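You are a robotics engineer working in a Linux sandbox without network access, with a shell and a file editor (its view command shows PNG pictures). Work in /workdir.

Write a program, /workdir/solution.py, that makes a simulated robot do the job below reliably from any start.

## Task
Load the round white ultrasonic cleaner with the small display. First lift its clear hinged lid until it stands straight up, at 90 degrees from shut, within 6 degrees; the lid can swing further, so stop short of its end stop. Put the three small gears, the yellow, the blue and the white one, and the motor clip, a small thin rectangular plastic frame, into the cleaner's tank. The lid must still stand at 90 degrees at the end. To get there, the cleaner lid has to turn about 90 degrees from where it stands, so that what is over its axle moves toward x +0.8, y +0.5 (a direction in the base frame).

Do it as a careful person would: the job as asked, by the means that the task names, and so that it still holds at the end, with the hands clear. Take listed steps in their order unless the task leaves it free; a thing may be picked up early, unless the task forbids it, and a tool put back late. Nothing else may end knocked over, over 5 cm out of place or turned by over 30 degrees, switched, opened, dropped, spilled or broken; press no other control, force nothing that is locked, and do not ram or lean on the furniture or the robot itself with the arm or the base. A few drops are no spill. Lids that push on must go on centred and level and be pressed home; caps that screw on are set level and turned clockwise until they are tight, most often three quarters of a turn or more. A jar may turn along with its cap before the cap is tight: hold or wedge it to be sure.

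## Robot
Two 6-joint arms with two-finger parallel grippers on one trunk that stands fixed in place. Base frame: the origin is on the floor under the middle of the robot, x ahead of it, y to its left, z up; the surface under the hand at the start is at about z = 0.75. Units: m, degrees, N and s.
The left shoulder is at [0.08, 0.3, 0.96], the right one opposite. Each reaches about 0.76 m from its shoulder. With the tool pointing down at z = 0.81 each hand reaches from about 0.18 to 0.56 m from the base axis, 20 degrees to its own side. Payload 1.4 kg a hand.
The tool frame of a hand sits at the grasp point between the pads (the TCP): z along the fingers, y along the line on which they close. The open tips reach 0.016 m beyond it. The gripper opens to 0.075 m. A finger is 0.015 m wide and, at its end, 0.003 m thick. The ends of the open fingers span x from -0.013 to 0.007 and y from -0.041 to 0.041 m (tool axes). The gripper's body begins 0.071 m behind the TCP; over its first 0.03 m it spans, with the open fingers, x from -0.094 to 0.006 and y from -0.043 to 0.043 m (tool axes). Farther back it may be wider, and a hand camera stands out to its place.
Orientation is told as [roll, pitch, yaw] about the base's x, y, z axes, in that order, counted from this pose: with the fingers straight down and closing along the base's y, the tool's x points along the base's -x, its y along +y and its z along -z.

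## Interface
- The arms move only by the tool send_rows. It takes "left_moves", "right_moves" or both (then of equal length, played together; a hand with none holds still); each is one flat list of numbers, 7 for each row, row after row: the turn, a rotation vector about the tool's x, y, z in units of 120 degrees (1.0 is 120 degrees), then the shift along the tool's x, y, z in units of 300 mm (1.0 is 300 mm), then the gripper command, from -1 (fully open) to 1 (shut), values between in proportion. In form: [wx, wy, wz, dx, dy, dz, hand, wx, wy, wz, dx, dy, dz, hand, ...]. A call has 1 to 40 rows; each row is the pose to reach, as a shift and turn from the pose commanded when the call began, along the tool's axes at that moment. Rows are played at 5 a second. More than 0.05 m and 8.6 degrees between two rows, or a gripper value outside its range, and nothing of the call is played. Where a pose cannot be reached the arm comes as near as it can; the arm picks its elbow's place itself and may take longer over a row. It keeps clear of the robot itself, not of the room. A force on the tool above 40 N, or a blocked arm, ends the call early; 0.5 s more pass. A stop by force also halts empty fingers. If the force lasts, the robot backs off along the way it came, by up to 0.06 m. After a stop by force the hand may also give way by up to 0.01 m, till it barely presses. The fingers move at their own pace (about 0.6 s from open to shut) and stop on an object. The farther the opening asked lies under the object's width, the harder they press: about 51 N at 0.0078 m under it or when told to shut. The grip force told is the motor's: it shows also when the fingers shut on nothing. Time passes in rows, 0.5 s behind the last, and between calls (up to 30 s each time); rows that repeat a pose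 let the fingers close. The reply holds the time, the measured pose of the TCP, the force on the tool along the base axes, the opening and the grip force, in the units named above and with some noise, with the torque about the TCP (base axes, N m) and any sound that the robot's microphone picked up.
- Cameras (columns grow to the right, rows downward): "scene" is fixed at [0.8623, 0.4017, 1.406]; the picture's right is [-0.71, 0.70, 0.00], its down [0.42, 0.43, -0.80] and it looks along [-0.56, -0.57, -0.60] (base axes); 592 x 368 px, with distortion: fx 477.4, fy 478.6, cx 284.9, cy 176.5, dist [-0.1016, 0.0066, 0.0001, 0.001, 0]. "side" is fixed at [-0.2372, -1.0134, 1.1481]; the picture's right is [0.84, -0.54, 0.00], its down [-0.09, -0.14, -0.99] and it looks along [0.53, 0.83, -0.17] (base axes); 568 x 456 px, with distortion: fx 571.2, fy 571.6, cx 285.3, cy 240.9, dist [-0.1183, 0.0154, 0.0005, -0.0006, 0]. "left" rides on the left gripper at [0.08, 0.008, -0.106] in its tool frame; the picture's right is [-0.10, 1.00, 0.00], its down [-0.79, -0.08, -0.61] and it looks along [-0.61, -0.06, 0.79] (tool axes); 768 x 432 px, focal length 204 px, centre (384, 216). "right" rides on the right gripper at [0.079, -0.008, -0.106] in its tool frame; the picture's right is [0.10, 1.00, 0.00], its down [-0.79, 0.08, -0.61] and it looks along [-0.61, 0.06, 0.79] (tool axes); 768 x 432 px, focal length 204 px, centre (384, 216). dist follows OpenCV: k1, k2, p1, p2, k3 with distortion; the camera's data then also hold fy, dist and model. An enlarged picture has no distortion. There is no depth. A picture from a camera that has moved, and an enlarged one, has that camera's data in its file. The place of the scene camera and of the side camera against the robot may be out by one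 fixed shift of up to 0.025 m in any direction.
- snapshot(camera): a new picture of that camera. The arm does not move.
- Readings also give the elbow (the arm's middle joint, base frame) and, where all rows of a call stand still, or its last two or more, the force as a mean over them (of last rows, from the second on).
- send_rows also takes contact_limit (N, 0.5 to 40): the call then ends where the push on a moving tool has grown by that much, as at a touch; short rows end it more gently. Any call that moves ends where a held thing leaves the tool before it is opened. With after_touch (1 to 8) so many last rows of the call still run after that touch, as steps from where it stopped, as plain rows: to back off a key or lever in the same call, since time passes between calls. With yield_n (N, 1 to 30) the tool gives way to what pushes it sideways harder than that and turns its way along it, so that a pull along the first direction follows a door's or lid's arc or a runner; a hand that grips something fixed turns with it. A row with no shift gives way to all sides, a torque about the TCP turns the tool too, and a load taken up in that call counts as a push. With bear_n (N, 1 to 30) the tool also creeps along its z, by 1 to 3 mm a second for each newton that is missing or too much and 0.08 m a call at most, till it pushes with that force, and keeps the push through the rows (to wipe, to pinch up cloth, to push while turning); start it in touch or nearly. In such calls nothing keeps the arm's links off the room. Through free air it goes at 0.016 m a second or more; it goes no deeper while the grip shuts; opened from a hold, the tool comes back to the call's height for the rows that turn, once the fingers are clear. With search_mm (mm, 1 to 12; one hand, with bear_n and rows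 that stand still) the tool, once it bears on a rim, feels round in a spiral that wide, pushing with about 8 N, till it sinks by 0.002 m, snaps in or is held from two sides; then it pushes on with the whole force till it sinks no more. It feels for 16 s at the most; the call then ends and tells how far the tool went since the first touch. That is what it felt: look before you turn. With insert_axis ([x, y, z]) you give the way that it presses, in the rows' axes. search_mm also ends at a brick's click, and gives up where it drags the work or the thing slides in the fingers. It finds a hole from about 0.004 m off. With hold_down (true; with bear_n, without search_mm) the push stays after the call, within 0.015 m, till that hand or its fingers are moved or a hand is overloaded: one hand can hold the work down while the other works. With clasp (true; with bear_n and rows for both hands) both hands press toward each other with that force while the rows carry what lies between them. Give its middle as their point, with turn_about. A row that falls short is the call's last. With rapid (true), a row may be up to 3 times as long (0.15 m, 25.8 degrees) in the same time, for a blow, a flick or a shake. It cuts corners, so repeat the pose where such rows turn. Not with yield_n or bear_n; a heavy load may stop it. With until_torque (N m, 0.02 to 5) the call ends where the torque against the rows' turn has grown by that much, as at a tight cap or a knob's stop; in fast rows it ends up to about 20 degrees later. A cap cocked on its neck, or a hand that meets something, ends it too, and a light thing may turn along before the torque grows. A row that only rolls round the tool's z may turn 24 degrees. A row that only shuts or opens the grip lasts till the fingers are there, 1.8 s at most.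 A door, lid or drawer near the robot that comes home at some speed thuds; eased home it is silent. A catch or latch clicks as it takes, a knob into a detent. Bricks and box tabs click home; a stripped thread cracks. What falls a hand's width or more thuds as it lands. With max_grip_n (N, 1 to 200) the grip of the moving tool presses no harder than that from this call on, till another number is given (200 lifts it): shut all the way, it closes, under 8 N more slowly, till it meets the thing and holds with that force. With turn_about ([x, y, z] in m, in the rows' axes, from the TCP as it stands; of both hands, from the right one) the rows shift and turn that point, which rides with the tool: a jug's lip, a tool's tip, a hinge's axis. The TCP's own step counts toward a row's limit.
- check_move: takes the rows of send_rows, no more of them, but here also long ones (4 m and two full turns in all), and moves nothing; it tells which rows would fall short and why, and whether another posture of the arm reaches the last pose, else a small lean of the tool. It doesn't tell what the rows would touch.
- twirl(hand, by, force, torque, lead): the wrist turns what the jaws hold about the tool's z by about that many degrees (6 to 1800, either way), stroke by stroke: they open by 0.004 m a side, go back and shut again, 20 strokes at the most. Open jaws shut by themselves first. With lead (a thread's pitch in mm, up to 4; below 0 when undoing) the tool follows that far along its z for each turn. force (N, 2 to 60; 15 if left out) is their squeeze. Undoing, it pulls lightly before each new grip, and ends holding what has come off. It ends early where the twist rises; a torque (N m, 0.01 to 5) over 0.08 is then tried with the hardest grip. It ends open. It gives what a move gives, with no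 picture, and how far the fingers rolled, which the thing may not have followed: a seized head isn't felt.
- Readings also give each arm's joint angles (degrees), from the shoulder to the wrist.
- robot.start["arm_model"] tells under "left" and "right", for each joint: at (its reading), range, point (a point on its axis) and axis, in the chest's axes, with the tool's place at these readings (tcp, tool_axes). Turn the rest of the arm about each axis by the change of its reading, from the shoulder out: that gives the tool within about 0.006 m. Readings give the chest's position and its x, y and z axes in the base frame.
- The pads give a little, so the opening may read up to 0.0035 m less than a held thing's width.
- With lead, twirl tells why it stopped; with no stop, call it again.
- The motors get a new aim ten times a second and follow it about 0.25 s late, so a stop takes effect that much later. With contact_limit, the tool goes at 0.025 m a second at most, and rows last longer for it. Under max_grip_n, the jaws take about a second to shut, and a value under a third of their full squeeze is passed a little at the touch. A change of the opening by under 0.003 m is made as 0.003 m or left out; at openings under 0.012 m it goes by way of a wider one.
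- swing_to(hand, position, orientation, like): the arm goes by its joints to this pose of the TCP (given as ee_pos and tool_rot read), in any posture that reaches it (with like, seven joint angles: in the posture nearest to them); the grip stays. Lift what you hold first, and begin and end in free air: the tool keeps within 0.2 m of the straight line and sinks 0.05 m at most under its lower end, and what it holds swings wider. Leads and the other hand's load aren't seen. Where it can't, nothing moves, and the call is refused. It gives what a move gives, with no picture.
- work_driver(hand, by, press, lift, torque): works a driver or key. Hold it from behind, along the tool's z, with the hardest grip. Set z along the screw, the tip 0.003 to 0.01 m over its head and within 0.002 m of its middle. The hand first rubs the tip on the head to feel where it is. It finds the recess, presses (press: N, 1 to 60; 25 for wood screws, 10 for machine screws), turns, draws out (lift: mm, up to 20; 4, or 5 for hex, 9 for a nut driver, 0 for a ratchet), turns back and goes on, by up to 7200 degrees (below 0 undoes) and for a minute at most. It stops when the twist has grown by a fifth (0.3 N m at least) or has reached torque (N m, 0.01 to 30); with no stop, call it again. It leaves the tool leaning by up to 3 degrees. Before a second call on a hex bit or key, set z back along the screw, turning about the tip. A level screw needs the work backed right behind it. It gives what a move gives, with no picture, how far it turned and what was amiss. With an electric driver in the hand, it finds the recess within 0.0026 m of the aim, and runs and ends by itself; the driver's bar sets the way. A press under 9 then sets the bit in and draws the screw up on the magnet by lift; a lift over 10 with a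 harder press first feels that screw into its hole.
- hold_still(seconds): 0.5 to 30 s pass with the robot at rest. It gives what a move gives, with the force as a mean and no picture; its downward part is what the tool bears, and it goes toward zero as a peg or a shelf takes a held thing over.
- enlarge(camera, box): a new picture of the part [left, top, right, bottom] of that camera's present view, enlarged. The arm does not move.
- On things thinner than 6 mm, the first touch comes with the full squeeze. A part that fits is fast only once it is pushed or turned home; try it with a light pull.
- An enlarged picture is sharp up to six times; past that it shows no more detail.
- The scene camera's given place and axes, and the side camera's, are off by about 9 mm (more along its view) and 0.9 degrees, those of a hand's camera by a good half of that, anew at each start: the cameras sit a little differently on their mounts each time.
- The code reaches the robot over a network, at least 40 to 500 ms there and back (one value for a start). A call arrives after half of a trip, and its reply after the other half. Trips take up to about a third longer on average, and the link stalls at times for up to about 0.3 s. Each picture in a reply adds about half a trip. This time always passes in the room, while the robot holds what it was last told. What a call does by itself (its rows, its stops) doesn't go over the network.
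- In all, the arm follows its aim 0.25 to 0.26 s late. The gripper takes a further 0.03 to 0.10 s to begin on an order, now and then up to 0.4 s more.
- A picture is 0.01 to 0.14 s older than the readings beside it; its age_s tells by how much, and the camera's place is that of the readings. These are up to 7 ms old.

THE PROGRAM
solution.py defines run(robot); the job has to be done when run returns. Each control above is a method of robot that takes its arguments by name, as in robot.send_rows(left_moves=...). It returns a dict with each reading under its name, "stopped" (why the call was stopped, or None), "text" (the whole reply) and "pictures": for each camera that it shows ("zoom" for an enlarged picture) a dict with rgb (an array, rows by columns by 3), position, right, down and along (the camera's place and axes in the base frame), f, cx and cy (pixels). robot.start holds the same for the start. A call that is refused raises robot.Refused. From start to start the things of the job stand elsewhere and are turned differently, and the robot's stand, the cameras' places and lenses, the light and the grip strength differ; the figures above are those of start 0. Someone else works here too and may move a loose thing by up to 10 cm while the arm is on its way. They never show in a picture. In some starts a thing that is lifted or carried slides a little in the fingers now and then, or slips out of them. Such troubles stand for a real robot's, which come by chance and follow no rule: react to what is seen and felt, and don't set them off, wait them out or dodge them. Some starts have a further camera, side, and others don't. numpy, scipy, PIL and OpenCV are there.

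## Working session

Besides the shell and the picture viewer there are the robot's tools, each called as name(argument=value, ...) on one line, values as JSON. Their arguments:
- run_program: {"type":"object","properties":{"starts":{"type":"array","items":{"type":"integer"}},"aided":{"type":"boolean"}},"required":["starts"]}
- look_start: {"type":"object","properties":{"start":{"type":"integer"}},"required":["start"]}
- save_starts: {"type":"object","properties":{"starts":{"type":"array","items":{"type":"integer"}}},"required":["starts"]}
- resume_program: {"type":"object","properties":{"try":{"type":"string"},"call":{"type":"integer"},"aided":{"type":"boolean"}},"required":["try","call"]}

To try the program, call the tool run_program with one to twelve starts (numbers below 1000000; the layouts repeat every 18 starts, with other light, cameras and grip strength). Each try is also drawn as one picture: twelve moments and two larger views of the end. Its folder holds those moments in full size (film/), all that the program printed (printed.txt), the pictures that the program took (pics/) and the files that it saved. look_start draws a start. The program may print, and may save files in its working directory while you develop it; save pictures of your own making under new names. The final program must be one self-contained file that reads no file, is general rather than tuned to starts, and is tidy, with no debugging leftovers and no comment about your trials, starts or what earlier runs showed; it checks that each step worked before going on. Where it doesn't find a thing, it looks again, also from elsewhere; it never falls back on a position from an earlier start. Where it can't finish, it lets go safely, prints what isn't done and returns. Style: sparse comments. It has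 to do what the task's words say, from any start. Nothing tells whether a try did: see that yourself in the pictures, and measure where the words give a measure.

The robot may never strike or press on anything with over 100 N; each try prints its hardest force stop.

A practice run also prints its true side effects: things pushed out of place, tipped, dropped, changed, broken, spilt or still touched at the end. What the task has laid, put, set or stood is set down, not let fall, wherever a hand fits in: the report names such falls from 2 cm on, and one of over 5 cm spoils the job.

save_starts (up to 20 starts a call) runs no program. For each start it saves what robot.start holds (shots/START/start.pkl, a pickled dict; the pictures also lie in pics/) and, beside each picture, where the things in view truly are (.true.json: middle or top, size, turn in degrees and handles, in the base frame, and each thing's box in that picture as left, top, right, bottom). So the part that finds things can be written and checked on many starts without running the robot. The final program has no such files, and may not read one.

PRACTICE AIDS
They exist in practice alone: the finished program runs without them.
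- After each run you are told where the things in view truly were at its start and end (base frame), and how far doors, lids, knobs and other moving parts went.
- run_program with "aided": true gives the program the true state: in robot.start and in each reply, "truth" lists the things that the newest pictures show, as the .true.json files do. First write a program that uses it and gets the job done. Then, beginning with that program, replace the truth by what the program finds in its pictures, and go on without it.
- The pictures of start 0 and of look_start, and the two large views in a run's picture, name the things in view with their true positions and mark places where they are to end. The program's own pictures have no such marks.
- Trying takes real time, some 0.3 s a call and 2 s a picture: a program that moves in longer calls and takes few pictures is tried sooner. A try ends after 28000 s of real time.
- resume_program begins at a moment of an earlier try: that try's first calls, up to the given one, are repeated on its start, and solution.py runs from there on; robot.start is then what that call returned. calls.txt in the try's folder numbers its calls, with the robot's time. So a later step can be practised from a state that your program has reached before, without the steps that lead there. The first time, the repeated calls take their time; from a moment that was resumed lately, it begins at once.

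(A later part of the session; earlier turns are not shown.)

```bash
cd /workdir; cat src/g_room.py src/h_plans.py
```

```text
CEILING = TABLE + 0.07  # Loose things on the table are taken to be no taller.
STAND = np.array([[-0.2, -0.44, 0.0], [0.165, 0.44, 0.878]])
MOTOR = np.vstack([0.021 * along(np.arange(0, 360, 45)) + 0.04 * UP, 0.018 * UP])
LINK_RADII, BERTH = np.repeat([0.04, 0.034, 0.012, 0.033], [8, 3, 8, 1]), 0.045
RAISING = [(0, -1, 0, 0, 0, 0), (0, -0.7, -0.3, 1, 0, 0)]


class Clutter:
    """What may stand round a part: all the space through which no picture shows bare table."""

    STEP = 0.0025

    def __init__(self, part, pictures, fresh, cleaner):
        heights = np.arange(TABLE + self.STEP, CEILING, self.STEP)
        cells = plane_grid(part.place, 0.17, self.STEP, 0) + heights[:, None, None, None] * UP
        self.corner = cells[0, 0, 0]

        def bare(picture, mask, where):
            return picture.sample(mask, where.reshape(-1, *where.shape[2:])).reshape(where.shape[:-1])

        free = np.zeros(cells.shape[:-1], bool)
        for picture in pictures:
            free |= bare(picture, picture.wood, cells) > 0.9
        seen_free = seen = np.False_
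        for picture in fresh:
            mask = np.where(picture.hidden, np.nan, picture.wood).astype(np.float32)
            cv2.fillConvexPoly(mask, cv2.convexHull(picture.project(part.corners(0.002)).astype(np.int32)), 1)
            values = bare(picture, mask, cells)
            free |= values > 0.9
            seen_free, seen = seen_free | (values[:3] > 0.5), seen | np.isfinite(values[:3])
        free[:3] &= seen_free | ~seen
        free |= np.linalg.norm((cells - cleaner.middle)[..., :2], axis=-1) < BODY + 0.008
        solid = ndimage.binary_opening(~free, np.ones((1, 2, 2)))
        solid = np.logical_or.accumulate(solid[::-1])[::-1]
        solid[:, [0, -1]] = solid[:, :, [0, -1]] = True
        depth = ndimage.distance_transform_edt(solid)
        self.field = self.STEP * np.where(solid, 0.5 - depth, ndimage.distance_transform_edt(~solid) - 0.5)

    def distance(self, points):
        index = np.moveaxis((points - self.corner) / self.STEP, -1, 0)[[2, 0, 1]]
        aside = ndimage.map_coordinates(self.field, index, order=1, mode="nearest")
        above = points[..., 2] - CEILING
        return np.where(above > 0, np.hypot(np.maximum(aside, 0), above), aside)


def carried(p, rot, points):
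    """Points of the tool frame in the base frame, for poses in batches."""
    return p[..., None, :] + points @ rot.swapaxes(-1, -2)


def link_balls(rot, joints, axes):
    """The middles of balls that fill the cranked forearm, the wrist, and the motor that juts out from it."""
    shoulder, elbow, wrist, motor, roll = (joints[..., j:j + 1, :] for j in range(1, 6))
    crank = elbow + 0.06 * unit(np.cross(wrist - elbow, np.cross(UP, elbow - shoulder + wrist - shoulder)))
    forearm = crank + np.linspace(0, 1, 7)[:, None] * (wrist - crank)
    barrel = roll + np.linspace(-0.04, 0.04, 3)[:, None] * rot[..., None, :, 2]
    across, inward = axes[..., 3, :], axes[..., 4, :]
    motor = motor + MOTOR @ np.stack([across, np.cross(across, inward), -inward], -2)
    return np.concatenate([elbow, forearm, barrel, motor], -2)


class Room:
    """What an arm must keep clear of while the other is parked, and ways round it."""

    def __init__(self, arms):
        self.arms, self.cleaner, self.parked = arms, None, {}
        for arm, other in zip(arms, arms[::-1]):
            p, rot, joints, axes = other.model.frames(other.chain.home)
            hand = carried(p, rot, np.array([[-0.03, 0, -0.04], [0.06, 0, -0.11]]))
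            self.parked[arm] = cKDTree(np.vstack([link_balls(rot, joints, axes)[LINK_RADII > 0.03], hand]))

    def fixed_distance(self, arm, points, cleaner=True):
        gaps = [box_distance(points, STAND), self.parked[arm].query(points)[0] - 0.075]
        if cleaner and self.cleaner:
            gaps.append(self.cleaner.distance(points))
        return np.min(gaps, 0)

    def link_gap(self, arm, q):
        return (self.fixed_distance(arm, link_balls(*arm.model.frames(q)[1:])) - LINK_RADII).min(-1)

    def gap(self, arm, q):
        """How far the arm and its load are from anything, the loose things taken at their tallest."""
        points = carried(*arm.model.frames(q)[:2], np.vstack([hand_points(arm.opening), arm.load]))
        ceiling = CEILING if self.cleaner else TABLE + RIM + 0.01
        gaps = np.minimum(self.fixed_distance(arm, points), points[..., 2] - ceiling)
        return np.minimum(gaps.min(-1), self.link_gap(arm, q))

    def route(self, arm, goal):
        """Joint angles to go through to the goal, on a short way that keeps well clear."""
        ends = np.array([arm.q, goal])
        end_places, end_gaps = arm.model.frames(ends)[0], self.gap(arm, ends)
        end_gaps = end_gaps - 0.25 * np.abs(end_gaps) - 0.002

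        def cost(a, b):
            q = np.linspace(a, b, int(np.abs(b - a).max() / 0.04) + 3)
            away = np.linalg.norm(arm.model.frames(q)[0][:, None] - end_places, axis=-1)
            gaps = self.gap(arm, q)
            least = gaps[gaps < (end_gaps + 0.15 * away).min(1)].min(initial=BERTH)
            return length(a, b) + 20 * (1 - least / BERTH) ** 2 if least > 0.01 else np.inf

        def length(a, b):
            return np.linalg.norm((a - b) * [2, 2, 2, 1, 1, 0.5], axis=-1)

        ways = [(cost(arm.q, goal), [goal])]
        if ways[0][0] < length(arm.q, goal) + 0.2:
            return [goal]
        blend = arm.q + RANDOM.uniform(-0.1, 1.1, (400, 1)) * (goal - arm.q)
        stops = blend + RANDOM.normal(size=(400, 6)) * RANDOM.uniform(0.05, 0.6, (400, 1))
        stops = stops[self.gap(arm, stops) > BERTH]
        stops = stops[np.argsort(length(stops, arm.q) + length(stops, goal))][:120:3]
        raised = [end + size * np.array(way) for end in ends for size in (0.15, 0.3, 0.6) for way in RAISING]
        stops = np.clip(np.vstack([stops, raised]), arm.chain.low, arm.chain.high)
        outward, inward = np.array([(cost(arm.q, stop), cost(stop, goal)) for stop in stops]).T
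        ways += [(total, [stop, goal]) for total, stop in zip(outward + inward, stops)]
        least = outward[:, None] + length(stops[:, None], stops) + inward
        for i, j in zip(*np.unravel_index(np.argsort(least, None)[:150], least.shape)):
            if least[i, j] < min(total for total, _ in ways) - 0.2:
                ways.append((outward[i] + cost(stops[i], stops[j]) + inward[j], [stops[i], stops[j], goal]))
        total, way = min(ways, key=lambda offer: offer[0])
        if not np.isfinite(total):
            raise Trouble("no clear way for the arm")
        return way

    def viewpoint(self, arm, target, radius, distance, merit, avoid):
        """The score and the joint angles of the best look at a ball; merit rates directions from it to the camera."""
        n = 1500
        rot = attitude(heading(target - arm.chain.points[0]), RANDOM.uniform(-10, 75, n))
        rot = rot @ turn(RANDOM.normal(0, 0.25, (n, 1)) * [1, 0, 0]) @ turn(RANDOM.uniform(-1.9, 1.9, (n, 1)) * UP)
        ranges = distance * RANDOM.uniform(0.95, 1.5, n)
        rays = unit(np.c_[RANDOM.uniform(-0.45, np.maximum(0.14 - radius / ranges, -0.4)), RANDOM.uniform(-0.35, 0.35, n),
                          np.ones(n)])
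        p = target - (rot @ (arm.model.camera_place + rays * ranges[:, None])[..., None])[..., 0]
        toward = -(rot @ rays[..., None])[..., 0]
        q, good = arm.reach(p, rot)
        scores = merit(toward) - ranges / distance - 0.15 * np.abs(q - arm.q).max(1) - 0.6 * np.abs(rot[:, 2, 1])
        for eye in avoid:
            scores -= 2 * np.maximum(0, 0.6 - np.linalg.norm(toward - unit(eye - target), axis=1))
        if self.cleaner and np.linalg.norm((target - self.cleaner.middle)[:2]) > BODY:
            sight = target + toward[:, None] * np.linspace(0.02, 0.15, 10)[:, None]
            scores -= 2 * (self.cleaner.distance(sight).min(1) < 0.005)
        gaps = np.zeros(n)
        if good.any():
            gaps[good] = self.gap(arm, q[good])
        scores = np.where(gaps > 0.028, scores - 2 * np.maximum(0, 1 - gaps / BERTH), -np.inf)
        return scores.max(), q[scores.argmax()]


TAB_GRIP, PAD = np.array([0.0725, 0, 0.003]), np.array([0.0005, 0, 0.011])
TAB_OPENING, TAB_WAY, RELEASE = 0.044, 0.035, 0.005
TANK_WAY, TILTS = (DEPTH + 0.028) * UP, range(-10, 51, 5)


class Plan:
    """A pose of the tool, reached along a straight line from p + away."""

    def __init__(self, arm, p, rot, away, opening, gap, cost):
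        self.arm, self.p, self.rot, self.away = arm, p, rot, away
        self.opening, self.gap, self.cost = opening, gap, cost

    @property
    def tilt(self):
        return np.degrees(np.arctan2(-self.rot[2, 0], -self.rot[2, 2]))


def crowding(gap, enough):
    return 3 * np.maximum(0, 1 - gap / enough) ** 2


def strain(arm, q):
    """A cost for joints near their limits."""
    return np.maximum(0, 1 - np.minimum(q - arm.chain.low, arm.chain.high - q) / 0.2).sum(-1)


def effort(room, arm, p, rot, away):
    """A cost for the arm's posture along these ways in, infinite where it cannot go."""
    q, reached = arm.reach(p[:, None] + np.linspace(0, 1, 3)[:, None] * away[:, None], rot[:, None])
    links = room.link_gap(arm, q).min(1)
    return np.where(reached.all(1) & (links > 0.002), 0.5 * strain(arm, q).max(1) + crowding(links, 0.022), np.inf)


def likeness(rot, plans):
    """A cost for holding the tool as in plans that have failed."""
    return sum(0.6 * np.exp(-(np.linalg.norm(turn_of(plan.rot.T @ rot), axis=1) / 0.5) ** 2) for plan in plans)


def cheapest(arm, p, rot, away, opening, gap, cost):
    i = cost.argmin()
    return Plan(arm, p[i], rot[i], away[i], opening[i], gap[i], cost[i]) if np.isfinite(cost[i]) else None


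def plan_grasp(room, arm, part, clutter, tilts=TILTS, failed=()):
    """A way to pinch a part where it lies, if possible unlike the plans that failed, or None."""
    radial = heading(part.place - arm.chain.points[0])
    yaw, tilt, spare = (g.ravel() for g in np.meshgrid(np.arange(-120, 121, 6), tilts, [0.004, 0.008]))
    rot = attitude(radial + yaw, tilt)
    p = part.place - pinch_offset(rot)
    away = unit(UP - rot[:, :, 2])
    away *= (CEILING + 0.025 - TABLE) / away[:, 2:]
    opening = np.minimum(2 * (part.half_width(rot[:, :, 1]) + spare), OPEN)
    cost = np.abs(tilt - 8) / 40 + np.abs(yaw) / 250 + 0.6 * (spare < 0.005) + effort(room, arm, p, rot, away)
    if part.name == CLIP:
        askew = np.abs((radial + yaw - part.yaw + 90) % 180 - 90)
        cost += (np.minimum(askew, 90 - askew) / 20) ** 2 + 1.2 * (askew > 45)
    hand, gap = carried(p, rot, hand_points(opening)), np.inf
    for share in (0, 0.15, 0.4, 0.7, 1):
        points = hand + share * away[:, None]
        gap = np.minimum(gap, np.minimum(clutter.distance(points), room.fixed_distance(arm, points) - 0.003).min(1))
    return cheapest(arm, p, rot, away, opening, gap, cost + crowding(gap, 0.009) + likeness(rot, failed))


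def tank_gaps(cleaner, p, rot, hand):
    """How far the hand stays from the tank's wall, and from the lid, on its way down to these poses."""
    points = carried(p, rot, hand) + np.multiply.outer([0, 0.3, 0.6, 1], TANK_WAY)[:, None, None]
    points[..., 2] = np.maximum(points[..., 2], cleaner.floor[2] + 0.015)
    return cleaner.distance(points, lid=False).min((0, 2)), cleaner.lid_distance(points, cleaner.angle).min((0, 2))


def plan_placing(room, arm, opening, load, held, taken, failed=()):
    """A way to set a load, picked up with the tool's axes at held, on the tank's floor beside the parts taken."""
    cleaner, hand, centre = room.cleaner, hand_points(opening + RELEASE), load.mean(0)
    radial, size = heading(cleaner.middle - arm.chain.points[0]), np.linalg.norm(load - centre, axis=1).mean()
    low, high = np.array([[radial - 120, -5, -0.4, -0.036, -0.036, 0.003], [radial + 120, 55, 0.4, 0.036, 0.036, 0.014]])
    tried = RANDOM.uniform(low, high, (3000, 6))
    for spread in (0.1, 0.06, 0.035, 0.02, 0):
        yaw, tilt, lean, x, y, drop = tried.T
        rot = attitude(yaw, tilt) @ turn(lean[:, None] * [1, 0, 0])
        spot = cleaner.floor + np.c_[x, y, 0 * x] @ cleaner.axes.T
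        height = np.maximum(drop - (hand @ rot[:, 2].T).min(0), 0.001 - (load @ rot[:, 2].T).min(0))
        p = spot - (rot @ centre) * [1, 1, 0] + height[:, None] * UP
        away, (gap, lid_gap) = TANK_WAY + 0 * p, tank_gaps(cleaner, p, rot, hand)
        spread_out = np.linalg.norm((carried(p, rot, load) - cleaner.floor)[..., :2], axis=-1).max(1)
        fall, slant = height + rot[:, 2] @ centre, np.arccos(np.clip(rot[:, 2] @ held[2], -1, 1))
        cost = slant + (fall / 0.016) ** 2 + (fall / 0.016) ** 6 - 10 * np.hypot(x, y) + crowding(MOUTH - spread_out, 0.01)
        cost += crowding(gap, 0.014) + crowding(lid_gap, 0.025) + 5 * (np.minimum(gap, lid_gap) < 0.003)
        cost += likeness(rot, failed)
        for other in taken:
            apart = (spot - other.place) * [1, 1, 0]
            overlap = size + other.half_width(unit(apart)) + 0.002 - np.linalg.norm(apart, axis=1)
            cost += 0.006 / size ** 2 * np.maximum(0, overlap)
        best, rest = np.split(np.argsort(cost), [400])
        cost[best] += effort(room, arm, p[best], rot[best], away[best])
        cost[rest] = np.inf
        tried = np.repeat(tried[np.argsort(cost)[:40]], 20, 0)
        tried = np.clip(tried + spread * (high - low) * RANDOM.normal(size=tried.shape), low, high)
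    gap = np.minimum(gap, lid_gap)
    return cheapest(arm, p, rot, away, opening + RELEASE + 0 * gap, gap, np.where(gap > 0.001, cost, np.inf))


def plan_reseating(room, arm, part, others, failed):
    """A way to pinch a part that lies in the tank, or None."""
    spot, yaw, half = part.pinches(4000)
    tilt, lean, drop, spare = RANDOM.uniform([-5, -0.25, 0, 0.002], [55, 0.25, 0.004, 0.005], (len(yaw), 4)).T
    rot, opening = attitude(yaw, tilt) @ turn(lean[:, None] * [1, 0, 0]), 2 * (half + spare)
    height = drop + opening / 2 * np.abs(rot[:, 2, 1])
    p = spot - pinch_offset(rot) + height[:, None] * UP
    away, (gap, lid_gap) = TANK_WAY + 0 * p, tank_gaps(room.cleaner, p, rot, hand_points(opening))
    cost = (height / 0.004) ** 2 + tilt / 60 + crowding(spare, 0.006) + likeness(rot, failed)
    cost += crowding(gap + 0.002, 0.007) + crowding(lid_gap, 0.02)
    for other in others:
        for side in (-1, 1):
            apart = np.linalg.norm(spot + side * opening[:, None] / 2 * rot[:, :, 1] - other.place, axis=1)
            cost += apart < 0.012
    best, rest = np.split(np.argsort(cost), [1200])
    cost[best] += effort(room, arm, p[best], rot[best], away[best])
    cost[rest] = np.inf
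    return cheapest(arm, p, rot, away, opening, gap, np.where((gap > -0.004) & (lid_gap > 0.003), cost, np.inf))


def lid_poses(cleaner, angle, flip, tilt, lean):
    """Poses that hold the lid's tab by its sides."""
    rot = cleaner.axes @ attitude(180 + flip, tilt) @ turn(np.radians(lean)[..., None] * [1, 0, 0])
    origin, axes = cleaner.lid_frame(angle)
    return origin + axes @ TAB_GRIP - rot @ PAD, rot


def tab_plan(arm, p, rot):
    return Plan(arm, p, rot, TAB_WAY * unit(UP - rot[:, 2]), TAB_OPENING, 0, 0)


def plan_lid(room, arm, goal):
    """The cost and the steps (angle, flip, tilt, lean) of the best way to take the lid to an angle by its tab."""
    cleaner, best = room.cleaner, (np.inf, None)
    angles = np.linspace(cleaner.angle, goal, int(abs(goal - cleaner.angle) / 10.1) + 2)
    tilt, lean = (g.ravel() for g in np.meshgrid(np.arange(-25, 71, 5), np.arange(-20, 21, 4)))
    change = ((tilt[:, None] - tilt) / 14) ** 2 + ((lean[:, None] - lean) / 8) ** 2
    for flip in (0, 180):
        total, came_from = np.zeros(len(tilt)), []
        for angle in angles:
            p, rot = lid_poses(cleaner, angle, flip, tilt, lean)
            q, reached = arm.reach(p, rot)
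            if not reached.any():
                total += np.inf
                break
            hand = carried(p, rot, hand_points(2 * TAB[1, 1]))
            gap = np.minimum(cleaner.distance(hand, lid=False), cleaner.lid_distance(hand, angle, tab=False)).min(1)
            others = np.minimum(room.fixed_distance(arm, hand, cleaner=False), hand[..., 2] - CEILING).min(1)
            cost = crowding(gap, 0.003) + crowding(others, 0.01) + (lean / 10) ** 2 + ((tilt - 35) / 60) ** 2
            cost += 0.5 * strain(arm, q) + np.where(reached, 0, np.inf)
            if angle in angles[[0, -1]]:
                cost += np.where(arm.reach(p + TAB_WAY * unit(UP - rot[:, :, 2]), rot)[1], 0, np.inf)
            came_from.append((total + change).argmin(1))
            total = (total + change).min(1) + cost
        if total.min() < best[0]:
            states = [total.argmin()]
            for back in came_from[:0:-1]:
                states.insert(0, back[states[0]])
            best = total.min(), np.c_[angles, flip + 0 * angles, tilt[states], lean[states]]
    return best


def plan_handover(room, arm, name, tilt, pictures):
    """A way to lay a part, held at this tilt, on a bare place where the other arm can pinch it."""
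    grid, bare = bare_table(pictures)
    bare &= np.linalg.norm((grid - room.cleaner.middle)[..., :2], axis=-1) > BODY + 0.02
    far = np.max([np.linalg.norm((grid - hand.chain.points[0])[..., :2], axis=-1) for hand in room.arms], 0)
    space = TABLE_STEP * ndimage.distance_transform_edt(bare)
    merit = np.minimum(space, 0.06) - 0.3 * np.maximum(far, 0.5)
    best = (merit == ndimage.maximum_filter(merit, 5)) & (space > 0.03)
    for spot in grid[best][np.argsort(-merit[best])][:8]:
        part = Sighting(name, spot, 0, heading(spot - arm.chain.points[0]))
        clutter = Clutter(part, pictures, [], room.cleaner)
        plans = {hand: plan_grasp(room, hand, part, clutter, [tilt] if hand is arm else TILTS) for hand in room.arms}
        if all(plan and plan.gap > 0.005 for plan in plans.values()):
            return plans[arm]
    return None
```

```bash
cd /workdir; cat src/i_job.py
```

```text
UPRIGHT, LID_SLACK = 90.0, 3.0
# Poses of the right hand for a first look round: x, y, z, the tilt away from the arm's base, and the roll.
ROUND = [(0.33, -0.30, 0.93, 0, 0), (0.30, -0.17, 0.95, 0, -8), (0.35, -0.03, 0.94, 5, -33), (0.40, -0.08, 0.92, 0, 47),
         (0.48, -0.16, 0.93, 12, -8), (0.58, -0.17, 0.905, 27, 55), (0.61, -0.24, 0.895, 30, 0), (0.40, -0.24, 0.90, 0, -60)]


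def steep(toward):
    return 3 * (np.minimum(toward[:, 2], 0.93) - 0.93)


def oblique(toward):
    return -3 * np.abs(toward[:, 2] - 0.82)


def overhead(toward):
    return 6 * (toward[:, 2] - 1)


class Scout:
    """Moves the cameras and keeps what they have seen."""

    def __init__(self, robot):
        self.arms = [Arm(robot, side) for side in ("right", "left")]
        self.room = Room(self.arms)
        self.calibration = Calibration([arm.model for arm in self.arms])
        self.pictures, self.hints, self.doubts, self.last_seen = [], [], [], {}
        self.cleaner_lost, self.fallen, self.around_load = True, set(), {}

    def travel(self, arm, goal, opening=None):
        for other in self.arms:
            if other is not arm:
                self.park(other)
        arm.follow(self.room.route(arm, goal), 0.03 if len(arm.load) else 0.04, opening)

    def park(self, arm):
        if np.abs(arm.q - arm.chain.home).max() > 0.1:
            arm.follow(self.room.route(arm, arm.chain.home), 0.04)

    def note(self, picture):
        """Use a wide picture to calibrate the arm and to learn where parts may lie."""
        picture.view.update()
        self.calibration.add(picture)
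        for hint in glimpses(picture, picture.view.place + 0.2 * picture.view.axes[:, 2], 0.25):
            hint.score += 0.3 * self.has_landed(hint)
            self.hints.append(hint)
        self.pictures.append(picture)

    def has_landed(self, hint):
        """Whether this may be a part that has fallen, lying where earlier pictures show bare table."""
        spot = plane_grid(hint.place, 0.004, 0.002, TABLE)
        return hint.name in self.fallen and sum(p.sample(p.wood, spot).min() > 0.9 for p in self.pictures) >= 2

    def look(self, arm):
        picture = arm.look(WIDE)
        self.note(picture)
        arm.view = picture.view
        return picture

    def survey(self, arm):
        """Look round from fixed poses, which also calibrates the arm."""
        if arm.view:
            return
        mirror, pictures = np.sign(-arm.chain.points[0, 1]), [arm.look(WIDE)]
        for x, y, z, tilt, roll in ROUND:
            p = np.array([x, mirror * y, z])
            rot = attitude(heading(p - arm.chain.points[0]), tilt) @ turn(np.radians(-mirror * roll) * UP)
            q, reached = arm.reach(p, rot)
            if reached and self.room.gap(arm, q) > 0.02:
                self.travel(arm, q, OPEN)
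                pictures.append(arm.look(WIDE))
        arm.model.wood, arm.model.tips_seen = wood_colour(pictures, self.pictures), find_fingertips(pictures)
        self.calibration.adjust()
        for picture in pictures:
            self.note(picture)
        self.calibration.fix_frame()
        arm.view = pictures[-1].view

    def view(self, target, radius, distance, merit=steep, avoid=()):
        """Bring a camera to where it sees a ball well, and take a wide picture. Gives the arm."""
        offers = [(*self.room.viewpoint(arm, target, radius, distance, merit, avoid), arm) for arm in self.arms[:1]]
        if offers[0][0] < -2.8:
            score, q = self.room.viewpoint(self.arms[1], target, radius, distance, merit, avoid)
            offers.append((score - 1, q, self.arms[1]))
        score, q, arm = max(offers, key=lambda offer: offer[0])
        if not np.isfinite(score):
            raise Hopeless("no place to look from")
        self.survey(arm)
        self.travel(arm, q)
        self.look(arm)
        return arm

    def find_cleaner(self):
        """Find the cleaner from all pictures so far or, once it has been moved, from new ones."""
        known, first = self.room.cleaner, 0
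        if known:
            first = len(self.pictures)
            for _ in range(4):
                self.view(known.middle, 0.15, 0.3, oblique, [picture.view.place for picture in self.pictures[first:]])
        for arm in self.arms:
            self.survey(arm)
            for spot in band_spots(self.pictures[first:]):
                cleaner, close = Cleaner(spot, known.angle if known else 0.0), []
                if cleaner.fit(self.pictures[first:]) < 4:
                    continue
                self.room.cleaner = cleaner
                for _ in range(2):
                    eyes = [picture.view.place for picture in close]
                    close.append(self.view(spot, 0.1, 0.24, oblique, eyes).look_at(spot, 0.1))
                cleaner.fit(self.pictures[first:] + close)
                if any(cleaner.shift_seen(picture) is not None for picture in close):
                    self.cleaner_lost = False
                    return
        self.room.cleaner = known
        raise Hopeless("the cleaner is not to be seen")

    def cleaner_shift(self, arm):
        """What to add to a place at the cleaner to get the hand there, from a new look."""
        cleaner = self.room.cleaner
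        shift = cleaner.shift_seen(self.look(arm))
        if shift is None:
            self.cleaner_lost = True
            raise Trouble("the cleaner is not where it was")
        return shift - arm.drift(cleaner.middle)

    def measure_lid(self):
        """Correct the lid's angle by where its tab is seen against the cleaner's body."""
        cleaner, eyes = self.room.cleaner, []
        origin, axes = cleaner.lid_frame(cleaner.angle)
        scores = 0.5 * (np.abs(LID_ANGLES - cleaner.angle) < 10)

        def merit(toward):
            return steep(toward) - 2 * np.abs(np.abs(toward @ cleaner.axes[:, 0]) - 0.45)
        for _ in range(5):
            eyes.append(self.view(origin + axes @ TAB_GRIP, 0.05, 0.17, merit, eyes).view.place)
            shift = cleaner.shift_seen(self.pictures[-1])
            if shift is not None:
                scores = scores + cleaner.lid_scores(self.pictures[-1], shift)
                best = LID_ANGLES[scores.argmax()]
                if scores.max() > max(1.5, scores[np.abs(LID_ANGLES - best) > 5].max() + 0.4):
                    cleaner.angle = best
                    return
        if scores.max() <= 0.5:
            self.cleaner_lost = True
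            raise Trouble("the cleaner is not where it was")

    def likeliest(self, name):
        """The place with the most and best glimpses of a part, and their weight."""
        hints = [hint for hint in self.hints if hint.name == name]
        if not hints:
            return None, 0
        places, weights = np.array([hint.place for hint in hints]), np.array([hint.score for hint in hints]) ** 6
        support = (np.linalg.norm(places[:, None] - places, axis=-1) < 0.008) * weights
        total = support.sum(1) * [0.1 ** len(self.looks_in_vain(name, place)) for place in places]
        return np.average(places, 0, support[total.argmax()]), total.max()

    def looks_in_vain(self, name, spot):
        return [eye for part, place, eye in self.doubts if part == name and np.linalg.norm(place - spot) < 0.015]

    def expect(self, name, place):
        self.last_seen[name] = place
        self.hints.append(Sighting(name, place * [1, 1, 0] + TABLE * UP, 1))

    def forget(self, spot):
        self.hints = [hint for hint in self.hints if np.linalg.norm(hint.place - spot) > 0.012]

    def unsettle(self, part):
        """Drop what is known of a part that is about to be touched."""
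        self.forget(part.place)
        self.doubts = [doubt for doubt in self.doubts if doubt[0] != part.name]

    def confirm(self, arm, name, spot):
        """The part, if an enlarged picture shows it near a spot on the table, and whether the spot is bare."""
        picture = arm.look_at(spot, 0.045 if name == CLIP else 0.04)
        shapes = [shape for shape in glimpses(picture, spot, 0.045) if shape.name == name]
        shapes = sorted((s for s in shapes if np.linalg.norm(s.place - spot) < 0.025), key=lambda s: -s.score)
        for centre, half in [(spot, 0.015)] + [(shape.place, 0.006) for shape in shapes[:1]]:
            part = locate(picture, name, centre, half)
            shape = max([s.score for s in shapes if np.linalg.norm(s.place - part.place) < 0.005], default=0)
            if part.score + shape > (1.35 if name == CLIP else 1.0):
                break
        else:
            part = next(filter(self.has_landed, shapes), None)
        if part:
            part.picture, self.last_seen[name] = picture, part.place
            part.tumbled = name in self.fallen and (part in shapes or part.score < 0.5)
            return part, False
        bare = picture.sample(picture.wood, plane_grid(spot, 0.014 if name == CLIP else 0.008, 0.001, TABLE)).mean() > 0.93
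        if bare:
            self.forget(spot)
        return None, bare

    def find(self, name):
        """Look at likely places, and from new standpoints, till the part is confirmed on the table."""
        centre = self.last_seen.get(name, self.room.cleaner.middle) * [1, 1, 0] + TABLE * UP
        grid, bare = bare_table(self.pictures)
        places = grid[10::28, 10::28][ndimage.maximum_filter(bare, 21)[10::28, 10::28]]
        places = [centre] + sorted(places, key=lambda place: np.linalg.norm(place - centre))
        for _ in range(28):
            spot, weight = self.likeliest(name)
            if weight < 0.08 and places:
                with suppress(Hopeless):
                    self.view(places.pop(0), 0.12, 0.24)
            elif weight > 0.004:
                eye = spot + UP
                with suppress(Hopeless):
                    arm = self.view(spot, 0.04, 0.18, steep, self.looks_in_vain(name, spot))
                    part, eye = self.confirm(arm, name, spot)[0], arm.view.place
                    if part:
                        return part
                self.doubts.append((name, spot, eye))
        raise Hopeless("the " + name + " is not to be seen")

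    def find_in_tank(self, name, let_go):
        """The part, known by its looks, as something new on the tank's floor, or by lying where it was let go."""
        cleaner, eyes = self.room.cleaner, []
        inside = np.linalg.norm((let_go - cleaner.middle)[:2]) < MOUTH and let_go[2] < cleaner.middle[2]
        taken = np.any([mask for other, mask in self.around_load.items() if other != name], 0)
        for _ in range(2):
            picture = self.view(cleaner.floor, 0.05, 0.22, overhead, eyes).look_at(cleaner.floor, 0.055)
            eyes.append(picture.view.place)
            grid, covered = covering(picture, cleaner.floor)
            below = inside & (np.linalg.norm((grid - let_go)[..., :2], axis=-1) < 0.015)
            part = locate(picture, name, cleaner.floor, 0.043)
            found = [part] if part.score > (0.6 if name == CLIP else 0.45) else []
            for new in (patches(covered & ~taken), patches(covered & below)):
                if new.sum() * TANK_STEP ** 2 > 50e-6:
                    found.append(Sighting(name, grid[new].mean(0) - DISC_TOP * UP, 0, part.yaw))
            if found:
                self.around_load[name] = ndimage.binary_dilation(patches(covered), iterations=4)
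                return found[0]
        return None


class Job:
    """The steps of the job, each checked and tried again where it fails."""

    def __init__(self, robot):
        self.robot, self.scout = robot, Scout(robot)
        self.arms, self.room = self.scout.arms, self.scout.room
        self.loader, self.picked, self.missed, self.blocked = self.arms[0], None, [], []
        self.let_go, self.in_tank, self.dropped = {}, {}, set()

    def approach(self, plan, opening=None):
        self.scout.survey(plan.arm)
        self.scout.travel(plan.arm, plan.arm.reach(plan.p + plan.away, plan.rot)[0], opening)
        plan.arm.way_out = plan

    def withdraw(self, arm):
        """Go back up the line that the hand came down."""
        plan = arm.way_out
        if not len(arm.load) and arm.asked < plan.opening:
            arm.set_jaws(plan.opening, 4)
        arm.go(plan.p + plan.away, plan.rot, 0.02)
        arm.way_out = None

    def swing_lid(self, arm, steps):
        """Pinch the lid's tab by its sides and take it along its arc."""
        cleaner = self.room.cleaner
        plan = tab_plan(arm, *lid_poses(cleaner, *steps[0]))
        self.approach(plan, TAB_OPENING)
        shift = self.scout.cleaner_shift(arm)
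        arm.close_in(plan.p + shift, plan.rot, 0.5 * plan.away, [0.002, 0.003, 0.002])
        arm.set_jaws(0, 7, max_grip_n=5)
        if abs(arm.opening - 2 * TAB[1, 1]) > 0.005:
            raise Trouble("the fingers missed the lid's tab")

        def pinch_angle():
            p, rot = arm.pose()
            return cleaner.angle_of(p + rot @ PAD - shift)
        offset = pinch_angle() - cleaner.angle
        shares = np.linspace(0, len(steps) - 1, 4 * len(steps))[1:]
        fine = np.stack([np.interp(shares, np.arange(len(steps)), column) for column in steps.T], 1)
        p, rot = map(np.array, zip(*(lid_poses(cleaner, *step) for step in fine + [offset, 0, 0, 0])))
        try:
            arm.follow(arm.reach(p + shift, rot)[0], 0.008)
            short = UPRIGHT - (pinch_angle() - offset)
            if abs(short) > 1:
                arm.go(lid_poses(cleaner, *fine[-1] + [offset + 0.7 * short, 0, 0, 0])[0] + shift, rot[-1], 0.008)
        finally:
            cleaner.angle, arm.way_out = pinch_angle() - offset, tab_plan(arm, *arm.pose())
        self.withdraw(arm)

    def raise_lid(self):
        """Measure the lid and swing it till it stands upright."""
        cleaner = self.room.cleaner
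        for swings_left in (2, 1, 0):
            if cleaner.angle > 0:
                self.scout.measure_lid()
            if abs(cleaner.angle - UPRIGHT) < LID_SLACK or not swings_left:
                break
            cost, steps, arm = *plan_lid(self.room, self.arms[0], UPRIGHT), self.arms[0]
            if cost > 6:
                other_cost, other_steps = plan_lid(self.room, self.arms[1], UPRIGHT)
                if other_cost < cost - 5:
                    steps, arm = other_steps, self.arms[1]
            if steps is None:
                raise Trouble("the lid is out of reach")
            self.swing_lid(arm, steps)
        if abs(cleaner.angle - UPRIGHT) >= LID_SLACK:
            raise Trouble(f"the lid stands at {cleaner.angle:.0f} degrees")

    def choose_grasp(self, part):
        """The best grasp, if need be after more looks at what stands round the part."""
        fresh = [self.scout.pictures[-1], part.picture]
        for looks_left in (2, 1, 0):
            clutter = Clutter(part, self.scout.pictures, fresh, self.room.cleaner)
            plan = plan_grasp(self.room, self.loader, part, clutter, failed=self.missed)
            if plan is None or plan.gap < -0.004 or (plan.gap < 0 and not looks_left):
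                other = plan_grasp(self.room, self.other(self.loader), part, clutter, failed=self.missed)
                plan = max(filter(None, [plan, other]), key=lambda plan: plan.gap, default=None)
            if plan is None or plan.gap > 0.004 or not looks_left:
                break
            arm = self.scout.view(part.place, 0.04, 0.18, steep, [picture.view.place for picture in fresh[::2]])
            seen = self.scout.confirm(arm, part.name, part.place)[0]
            fresh += [self.scout.pictures[-1], seen.picture] if seen else []
        if plan is None or plan.gap < -0.004:
            raise Trouble("the " + part.name + " is out of reach")
        return plan

    def other(self, arm):
        return self.arms[arm is self.arms[0]]

    def pick(self, part):
        """Pinch a part and lift it. Gives the plan that was followed."""
        plan = self.choose_grasp(part)
        arm = plan.arm
        self.approach(plan, plan.opening)
        if plan.tilt < 40:
            arm.go(plan.p + np.interp(plan.tilt, [15, 45], [0.4, 1]) * plan.away, plan.rot, 0.025)
        self.scout.look(arm)
        seen, bare = self.scout.confirm(arm, part.name, part.place)
        shift = (seen or part).place - part.place
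        if bare or np.linalg.norm(shift) > 0.006:
            raise Trouble("the " + part.name + " has been moved")
        plan.p += shift - arm.drift(plan.p)
        self.scout.unsettle(part)
        self.missed.append(plan)
        arm.close_in(plan.p, plan.rot, 0.2 * plan.away, [0.0025, 0.003, 0.0015], press=0.005)
        arm.set_jaws(0, 7, max_grip_n=12)
        if not part.fills(arm.opening, plan.rot[:, 1]):
            self.withdraw(arm)
            self.scout.look(arm)
            raise Trouble("the fingers missed the " + part.name)
        arm.load, self.picked, self.missed = (part.corners() + shift - plan.p) @ plan.rot, (part.name, plan), []
        self.dropped.discard(part.name)
        self.withdraw(arm)
        return plan

    def set_down(self, name, plan, shift):
        """Lower the load along the plan's line and let it go."""
        arm = plan.arm
        arm.go(plan.p + shift + 0.3 * plan.away, plan.rot, 0.015)
        arm.close_in(plan.p + shift, plan.rot, 0.2 * plan.away, [0.005, 0.005, 0.005])
        self.let_go[name], arm.load = plan.p + plan.rot @ arm.load.mean(0), NOTHING
        self.withdraw(arm)

    def lay_on_table(self, name, plan):
        plan.opening = plan.arm.opening + RELEASE
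        self.approach(plan)
        self.set_down(name, plan, 0.001 * UP)
        self.scout.expect(name, self.let_go.pop(name))

    def load(self, name):
        """Bring a part into the tank, by way of the other hand if the one that reaches it cannot."""
        for _ in range(2):
            grasp = self.pick(self.scout.find(name))
            arm = grasp.arm
            plan = plan_placing(self.room, arm, arm.opening, arm.load, grasp.rot, self.beside(name), self.blocked)
            if plan:
                self.approach(plan)
                shift = self.scout.cleaner_shift(arm)
                self.blocked.append(plan)
                return self.set_down(name, plan, shift)
            self.loader, plan = self.other(arm), plan_handover(self.room, arm, name, grasp.tilt, self.scout.pictures)
            if plan is None:
                break
            self.lay_on_table(name, plan)
        raise Trouble("the tank is out of reach")

    def reseat(self, part):
        """Take hold of a part that has slipped into the tank, lift it a little and set it down."""
        plans = [plan_reseating(self.room, arm, part, self.beside(part.name), self.blocked) for arm in self.arms]
        plan = min(filter(None, plans), key=lambda plan: plan.cost + (plan.arm.view is None), default=None)
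        if plan is None:
            raise Hopeless("it has slipped into the tank, out of the fingers' reach")
        arm = plan.arm
        self.approach(plan, plan.opening)
        plan.p += self.scout.cleaner_shift(arm)
        self.blocked.append(plan)
        arm.go(plan.p + 0.3 * plan.away, plan.rot, 0.015)
        arm.close_in(plan.p, plan.rot, 0.2 * plan.away, [0.0025, 0.003, 0.002], press=0.004)
        arm.set_jaws(0, 7, max_grip_n=12)
        low = arm.pose()[0]
        if arm.opening > EMPTY:
            arm.go(low + 0.012 * UP, plan.rot, 0.008)
            arm.go(low + 0.002 * UP, plan.rot, 0.008)
        if arm.opening < EMPTY:
            raise Trouble("it has slipped into the tank, and the fingers get no hold on it there")
        self.dropped.discard(part.name)
        self.let_go[part.name] = part.place
        self.withdraw(arm)

    def beside(self, name):
        return [part for other, part in self.in_tank.items() if other != name]

    def is_in_tank(self, name):
        """Whether a part that has left the fingers near the tank is seen in it."""
        near = name in self.let_go and np.linalg.norm((self.let_go[name] - self.room.cleaner.middle)[:2]) < 0.12
        if part := near and self.scout.find_in_tank(name, self.let_go[name]):
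            self.in_tank[name] = part
        return bool(part)

    def fetch(self, name):
        if self.blocked:
            self.raise_lid()
        if not self.is_in_tank(name):
            self.load(name)
        elif name in self.dropped:
            self.reseat(self.in_tank[name])
        self.blocked = []
        if not self.is_in_tank(name):
            raise Trouble("the " + name + " is not seen in the tank")

    def recover(self):
        """After a failed step, get the hands back into free air, and empty."""
        for arm in self.arms:
            if len(arm.load):
                load, arm.load = arm.load, NOTHING
                arm.set_jaws(0, 5)
                arm.load = load if arm.opening > 0.01 else NOTHING
                if not len(arm.load):
                    name = self.picked[0]
                    self.let_go[name] = self.scout.last_seen[name] = arm.pose()[0]
                    self.scout.fallen.add(name)
                    self.dropped.add(name)
            if arm.way_out:
                self.withdraw(arm)
            if not arm.in_step:
                arm.regain_step()
            if len(arm.load):
                self.lay_on_table(*self.picked)

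    def attempt(self, step, *arguments):
        """Do a step, anew if it fails. Gives what kept it from being done, or None."""
        patience = 8
        while patience > 0:
            try:
                if self.scout.cleaner_lost:
                    self.scout.find_cleaner()
                return step(*arguments)
            except (Trouble, ValueError, self.robot.Refused) as error:
                trouble, patience = str(error), patience - (4 if isinstance(error, Hopeless) else 1)
            for _ in range(3):
                with suppress(Trouble, self.robot.Refused):
                    self.recover()
                    break
        return trouble

    def run(self):
        """Gives what is not done."""
        undone = {"opening the lid": self.attempt(self.raise_lid)}
        if undone["opening the lid"]:
            undone["loading the tank"] = "the lid is not open"
        else:
            for name in 2 * PARTS:
                if undone.get("loading the " + name, True):
                    undone["loading the " + name] = self.attempt(self.fetch, name)
            undone["keeping the lid upright"] = self.attempt(self.raise_lid)
        for arm in self.arms:
            with suppress(Trouble, self.robot.Refused):
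                self.scout.park(arm)
        return {step: trouble for step, trouble in undone.items() if trouble}


def run(robot):
    for step, trouble in Job(robot).run().items():
        print(f"Not done: {step} ({trouble})")
```

```bash
cd /workdir; cat dev.py tracer.py ed.py; sed -n 205,255p src/b_calib.py
```

```text
import pickle, types, time
np.set_printoptions(precision=1, suppress=True, linewidth=200)
def freeze(p):
    v=p.view
    return dict(jpg=cv2.imencode('.png',p.rgb)[1],k=p.k,place=v.place,axes=v.axes,q=v.q,opening=v.opening,mount=v.model.mount(),links=v.links,nominal=(v.model.camera_place,v.model.camera_axes),wood=getattr(v.model,'wood',None),slack=v.slack)
def thaw(d):
    p=Picture.__new__(Picture);p.rgb=cv2.imdecode(d['jpg'],1);p.k=d['k']
    m=types.SimpleNamespace(mount=lambda:d['mount'],camera_place=d['nominal'][0],camera_axes=d['nominal'][1],wood=d.get('wood'))
    p.view=View.__new__(View);p.view.__dict__.update(place=d['place'],axes=d['axes'],q=d['q'],opening=d['opening'],model=m,links=d['links'],slack=d.get('slack'));return p


import sys, traceback
LOG=dict(pics=[],events=[],truth={});LINES=[]
def say(*a):
    LINES.append(' '.join(str(x) for x in a))
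def wrap(owner,name,after):
    old=getattr(owner,name) if not isinstance(owner,dict) else owner[name]
    def new(*a,**k):
        r=old(*a,**k);after(r,*a,**k);return r
    if isinstance(owner,dict): owner[name]=new
    else: setattr(owner,name,new)
def callers():
    f=sys._getframe(2);out=[]
    while f:
        if f.f_code.co_name not in('new','<module>','run','callers'):out.append(f.f_code.co_name)
        f=f.f_back
    return '<'.join(out[:3])
def ang(R): return 'y%.0f t%.0f l%.0f'%(heading(np.cross(R[:,1],UP)),np.degrees(np.arctan2(-R[2,0],-R[2,2])),np.degrees(np.arcsin(R[2,1])))
JOB=[None]
def cl():
    c=JOB[0].room.cleaner
    return None if c is None else (c.pose.copy(),c.angle)
def on_look(r,arm,w): LOG['pics'].append([callers(),r,cl(),len(LINES),dict(LOG['truth'])])
wrap(Arm,'look',on_look)
def on_read(r,arm,reply):
    for t in reply.get('truth') or []:
        if t['name'] in('spur gear','motor clip','cleaner lid','ultrasonic cleaner'): LOG['truth'][t['name'],t.get('size',[0])[0]]=t
    if reply.get('stopped'): say('  STOP',reply['stopped'][:90],reply[arm.side+'_ft_force'])
wrap(Arm,'read',on_read)
def on_go(r,arm,p,rot,speed,opening=None):
    say('   go',callers(),'miss',(p-arm.pose()[0])*1000,'F',arm.reply[arm.side+'_ft_force'],'w%.1f'%(arm.opening*1000),'t%.0f'%arm.reply['clock'])
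wrap(Arm,'go',on_go)
LOG['moves']=[]
_play=Arm.play
def play(arm,aims,**k):
    q0,a0=arm.q.copy(),arm.aim.copy()
    try: _play(arm,aims,**k)
    finally:
        LOG['moves'].append((arm.side,callers(),q0,a0,np.array(aims),arm.q.copy(),arm.reply['clock'],arm.opening,arm.reply[arm.side+'_ft_force'],len(LINES)))
        if np.abs(aims[-1]-arm.q).max()>np.radians(2.8) and not arm.reply['stopped']: say('  LAG',len(aims),np.degrees(aims[-1]-arm.q),'q',np.degrees(arm.q),arm.reply['text'][:300].replace('\n',' | '))
Arm.play=play
wrap(Scout,'find_in_tank',lambda r,j,n,p:say('  tank#%d'%(len(LOG['pics'])-1),'let go',(p-j.room.cleaner.floor)*1000,'new',None if r is None else ((r.place-j.room.cleaner.floor)@j.room.cleaner.axes)[:2]*1000))
wrap(Arm,'set_jaws',lambda r,arm,o,*a,**k:say('   jaws %.1f -> %.1f'%(o*1000,arm.opening*1000),arm.reply[arm.side+'_grip_force'],'N'))
wrap(Arm,'drift',lambda r,arm,p:say('   drift',r*1000,'links',arm.view.links))
wrap(Room,'route',lambda r,*a:len(r)>1 and say('   via',len(r)-1))
wrap(Scout,'survey',lambda r,j,arm:j.pictures[-1].view is arm.view and LOG['pics'][-1][0].startswith('survey') and not LINES[-1:]==['x'] and not any(l.startswith('survey '+arm.side) for l in LINES) and say('survey',arm.side,[p.view.links for p in j.pictures],'tips',len(arm.model.tips_seen)))
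wrap(Cleaner,'fit',lambda r,c,pics:say(' fit',np.array(r),c.pose[:3]*1000,np.degrees(c.pose[3:])))
wrap(Cleaner,'shift_seen',lambda r,c,p:say('   shift',callers()[:12],None if r is None else r@c.axes*1000))
def on_lid(r,c,p,shift):
    k=r.argmax();say('   lidview#%d %.1f score %.1f rival %.1f'%(len(LOG['pics'])-1,LID_ANGLES[k],r[k],r[np.abs(LID_ANGLES-LID_ANGLES[k])>6].max()),(p.view.place-c.middle)@c.axes*100)
wrap(Cleaner,'lid_scores',on_lid)
wrap(globals(),'locate',lambda r,pic,name,c,h:say('  locate#%d'%(len(LOG['pics'])-1),name,'%.2f'%r.score,r.place[:2]*1000,'off',(r.place-c)[:2]*1000,'links',JOB[0].scout.pictures[-1].view.links,'el %.0f'%np.degrees(np.arcsin(unit(pic.view.place-c)[2])),'z%.0f'%(c[2]*1000)))
wrap(globals(),'plan_lid',lambda r,room,arm,g:say(' lidplan',arm.side,'%.1f'%r[0],None if r[1] is None else r[1][[0,-1]].ravel()))
for nm in('plan_grasp','plan_placing','plan_reseating'):
    wrap(globals(),nm,lambda r,room,arm,*a,nm=nm,**k:say(' ',nm,arm.side,None if r is None else 'cost %.1f gap %.0f open %.0f %s'%(r.cost,r.gap*1000,r.opening*1000,ang(r.rot))))
wrap(Scout,'measure_lid',lambda r,j,*a:say('LID %.1f'%j.room.cleaner.angle,'true',LOG['truth'].get(('cleaner lid',0),{}).get('now')))
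wrap(Job,'swing_lid',lambda r,j,arm,st:say('KIN %s %.1f'%(arm.side,j.room.cleaner.angle)))
_init=Trouble.__init__
def _t(self,*a): say('TROUBLE',a[0].replace('the arm was stopped: stopped in','').replace('the ','')[:70],callers());_init(self,*a)
Trouble.__init__=_t
_ji=Job.__init__
def _j(self,robot): JOB[0]=self;_ji(self,robot)
Job.__init__=_j
_run=run
def run(robot):
    t=time.process_time()
    try: _run(robot)
    except Exception: print(traceback.format_exc()[-1500:]);say(traceback.format_exc())
    finally:
        j=JOB[0];print('clock %.0f cpu %.0f pics %d'%(max(a.reply['clock'] for a in j.arms),time.process_time()-t,len(LOG['pics'])),'mb',__import__('resource').getrusage(0).ru_maxrss//1024,[l[:48].replace('TROUBLE ','') for l in LINES if l.startswith(('TROUBLE','LID','KIN'))][:12])
        for e in LOG['pics']: e[1]=freeze(e[1])
        LOG['errors']=[a.model.errors for a in j.arms];LOG['cleaner']=cl()
        pickle.dump(LOG,open('log.pkl','wb'));open('trace.txt','w').write('\n'.join(LINES)+'\n')
import glob
def _p(path): return glob.glob('/workdir/src/'+path.replace('.py','')+'*.py')[0]
def sub(path, old, new):
    path=_p(path);s=open(path).read(); assert s.count(old)==1,(path,old[:50],s.count(old)); open(path,'w').write(s.replace(old,new))
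def between(path,a,b,new):
    path=_p(path);s=open(path).read(); assert s.count(a)==1,(a,s.count(a)); i=s.index(a); j=s.index(b,i) if b else len(s); open(path,'w').write(s[:i]+new+s[j:])
            view.rays = picture.rays(picture.project(spots))

    def match(self, a, b, reach):
        pa, pb = a.on_plane(a.rays)[:, :2], b.on_plane(b.rays)[:, :2]
        unlike = (a.looks ** 2).sum(1)[:, None] + (b.looks ** 2).sum(1) - 2 * a.looks @ b.looks.T
        apart = np.hypot(pa[:, :1] - pb[:, 0], pa[:, 1:] - pb[:, 1])
        unlike[apart > max(reach, 0.02)] = 1e9
        best, rows = unlike.argmin(1), np.arange(len(pa))
        first = unlike[rows, best].copy()
        unlike[rows, best] = 1e9
        i = np.flatnonzero((first < 0.6 * unlike.min(1)) & (first < 1.2e5) & (apart[rows, best] < reach))
        if len(i) < 15:
            return
        _, agree = cv2.findHomography(pa[i], pb[best[i]], cv2.RANSAC, 0.001)
        i = i[agree.ravel() > 0] if agree is not None else []
        if len(i) >= 15:
            i = np.random.default_rng(0).permutation(i)[:70]
            self.links.append((a, b, a.rays[i], b.rays[best[i]]))

    def add(self, picture):
        view = picture.view
        self.find_features(picture)
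        if view.looks is None:
            return
        tree = cKDTree(view.on_plane(view.rays))
        shared = [np.isfinite(tree.query(v.on_plane(v.rays), distance_upper_bound=0.01)[0]).sum() for v in self.views]
        settled = sum(v.model is view.model and v.links > 0 for v in self.views) >= 5
        for n in np.argsort(shared)[::-1][:7]:
            if shared[n] > 30:
                self.match(view, self.views[n], 0.012 if settled else 0.045)
        self.views.append(view)
        self.adjust()
        sound = [link for link in self.links if np.median(np.abs(self.transfer(*link)[0])) < 1]
        if len(sound) < len(self.links):
            self.links = sound
            self.adjust()
        for v in self.views:
            v.links = sum(v in link[:2] for link in self.links)
        if len(self.anchors) > 1:
            self.hold_frame()

    def fix_frame(self):
        self.anchors = self.anchors or {v: v.place for v in self.views if v.links}

    def hold_frame(self):
        """Slide both arms' bases till the first views lie where they did, so that what they showed stays valid."""
        now, then = np.array([(v.place, place) for v, place in self.anchors.items()]).swapaxes(0, 1) * [1, 1, 0]
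        spread = now - now.mean(0)
        twist = np.cross(spread, then).sum(0) / (spread ** 2).sum()
        for m in self.models:
            step = np.r_[(then - now).mean(0) + np.cross(twist, m.chain.points[0] - now.mean(0)), twist]
```

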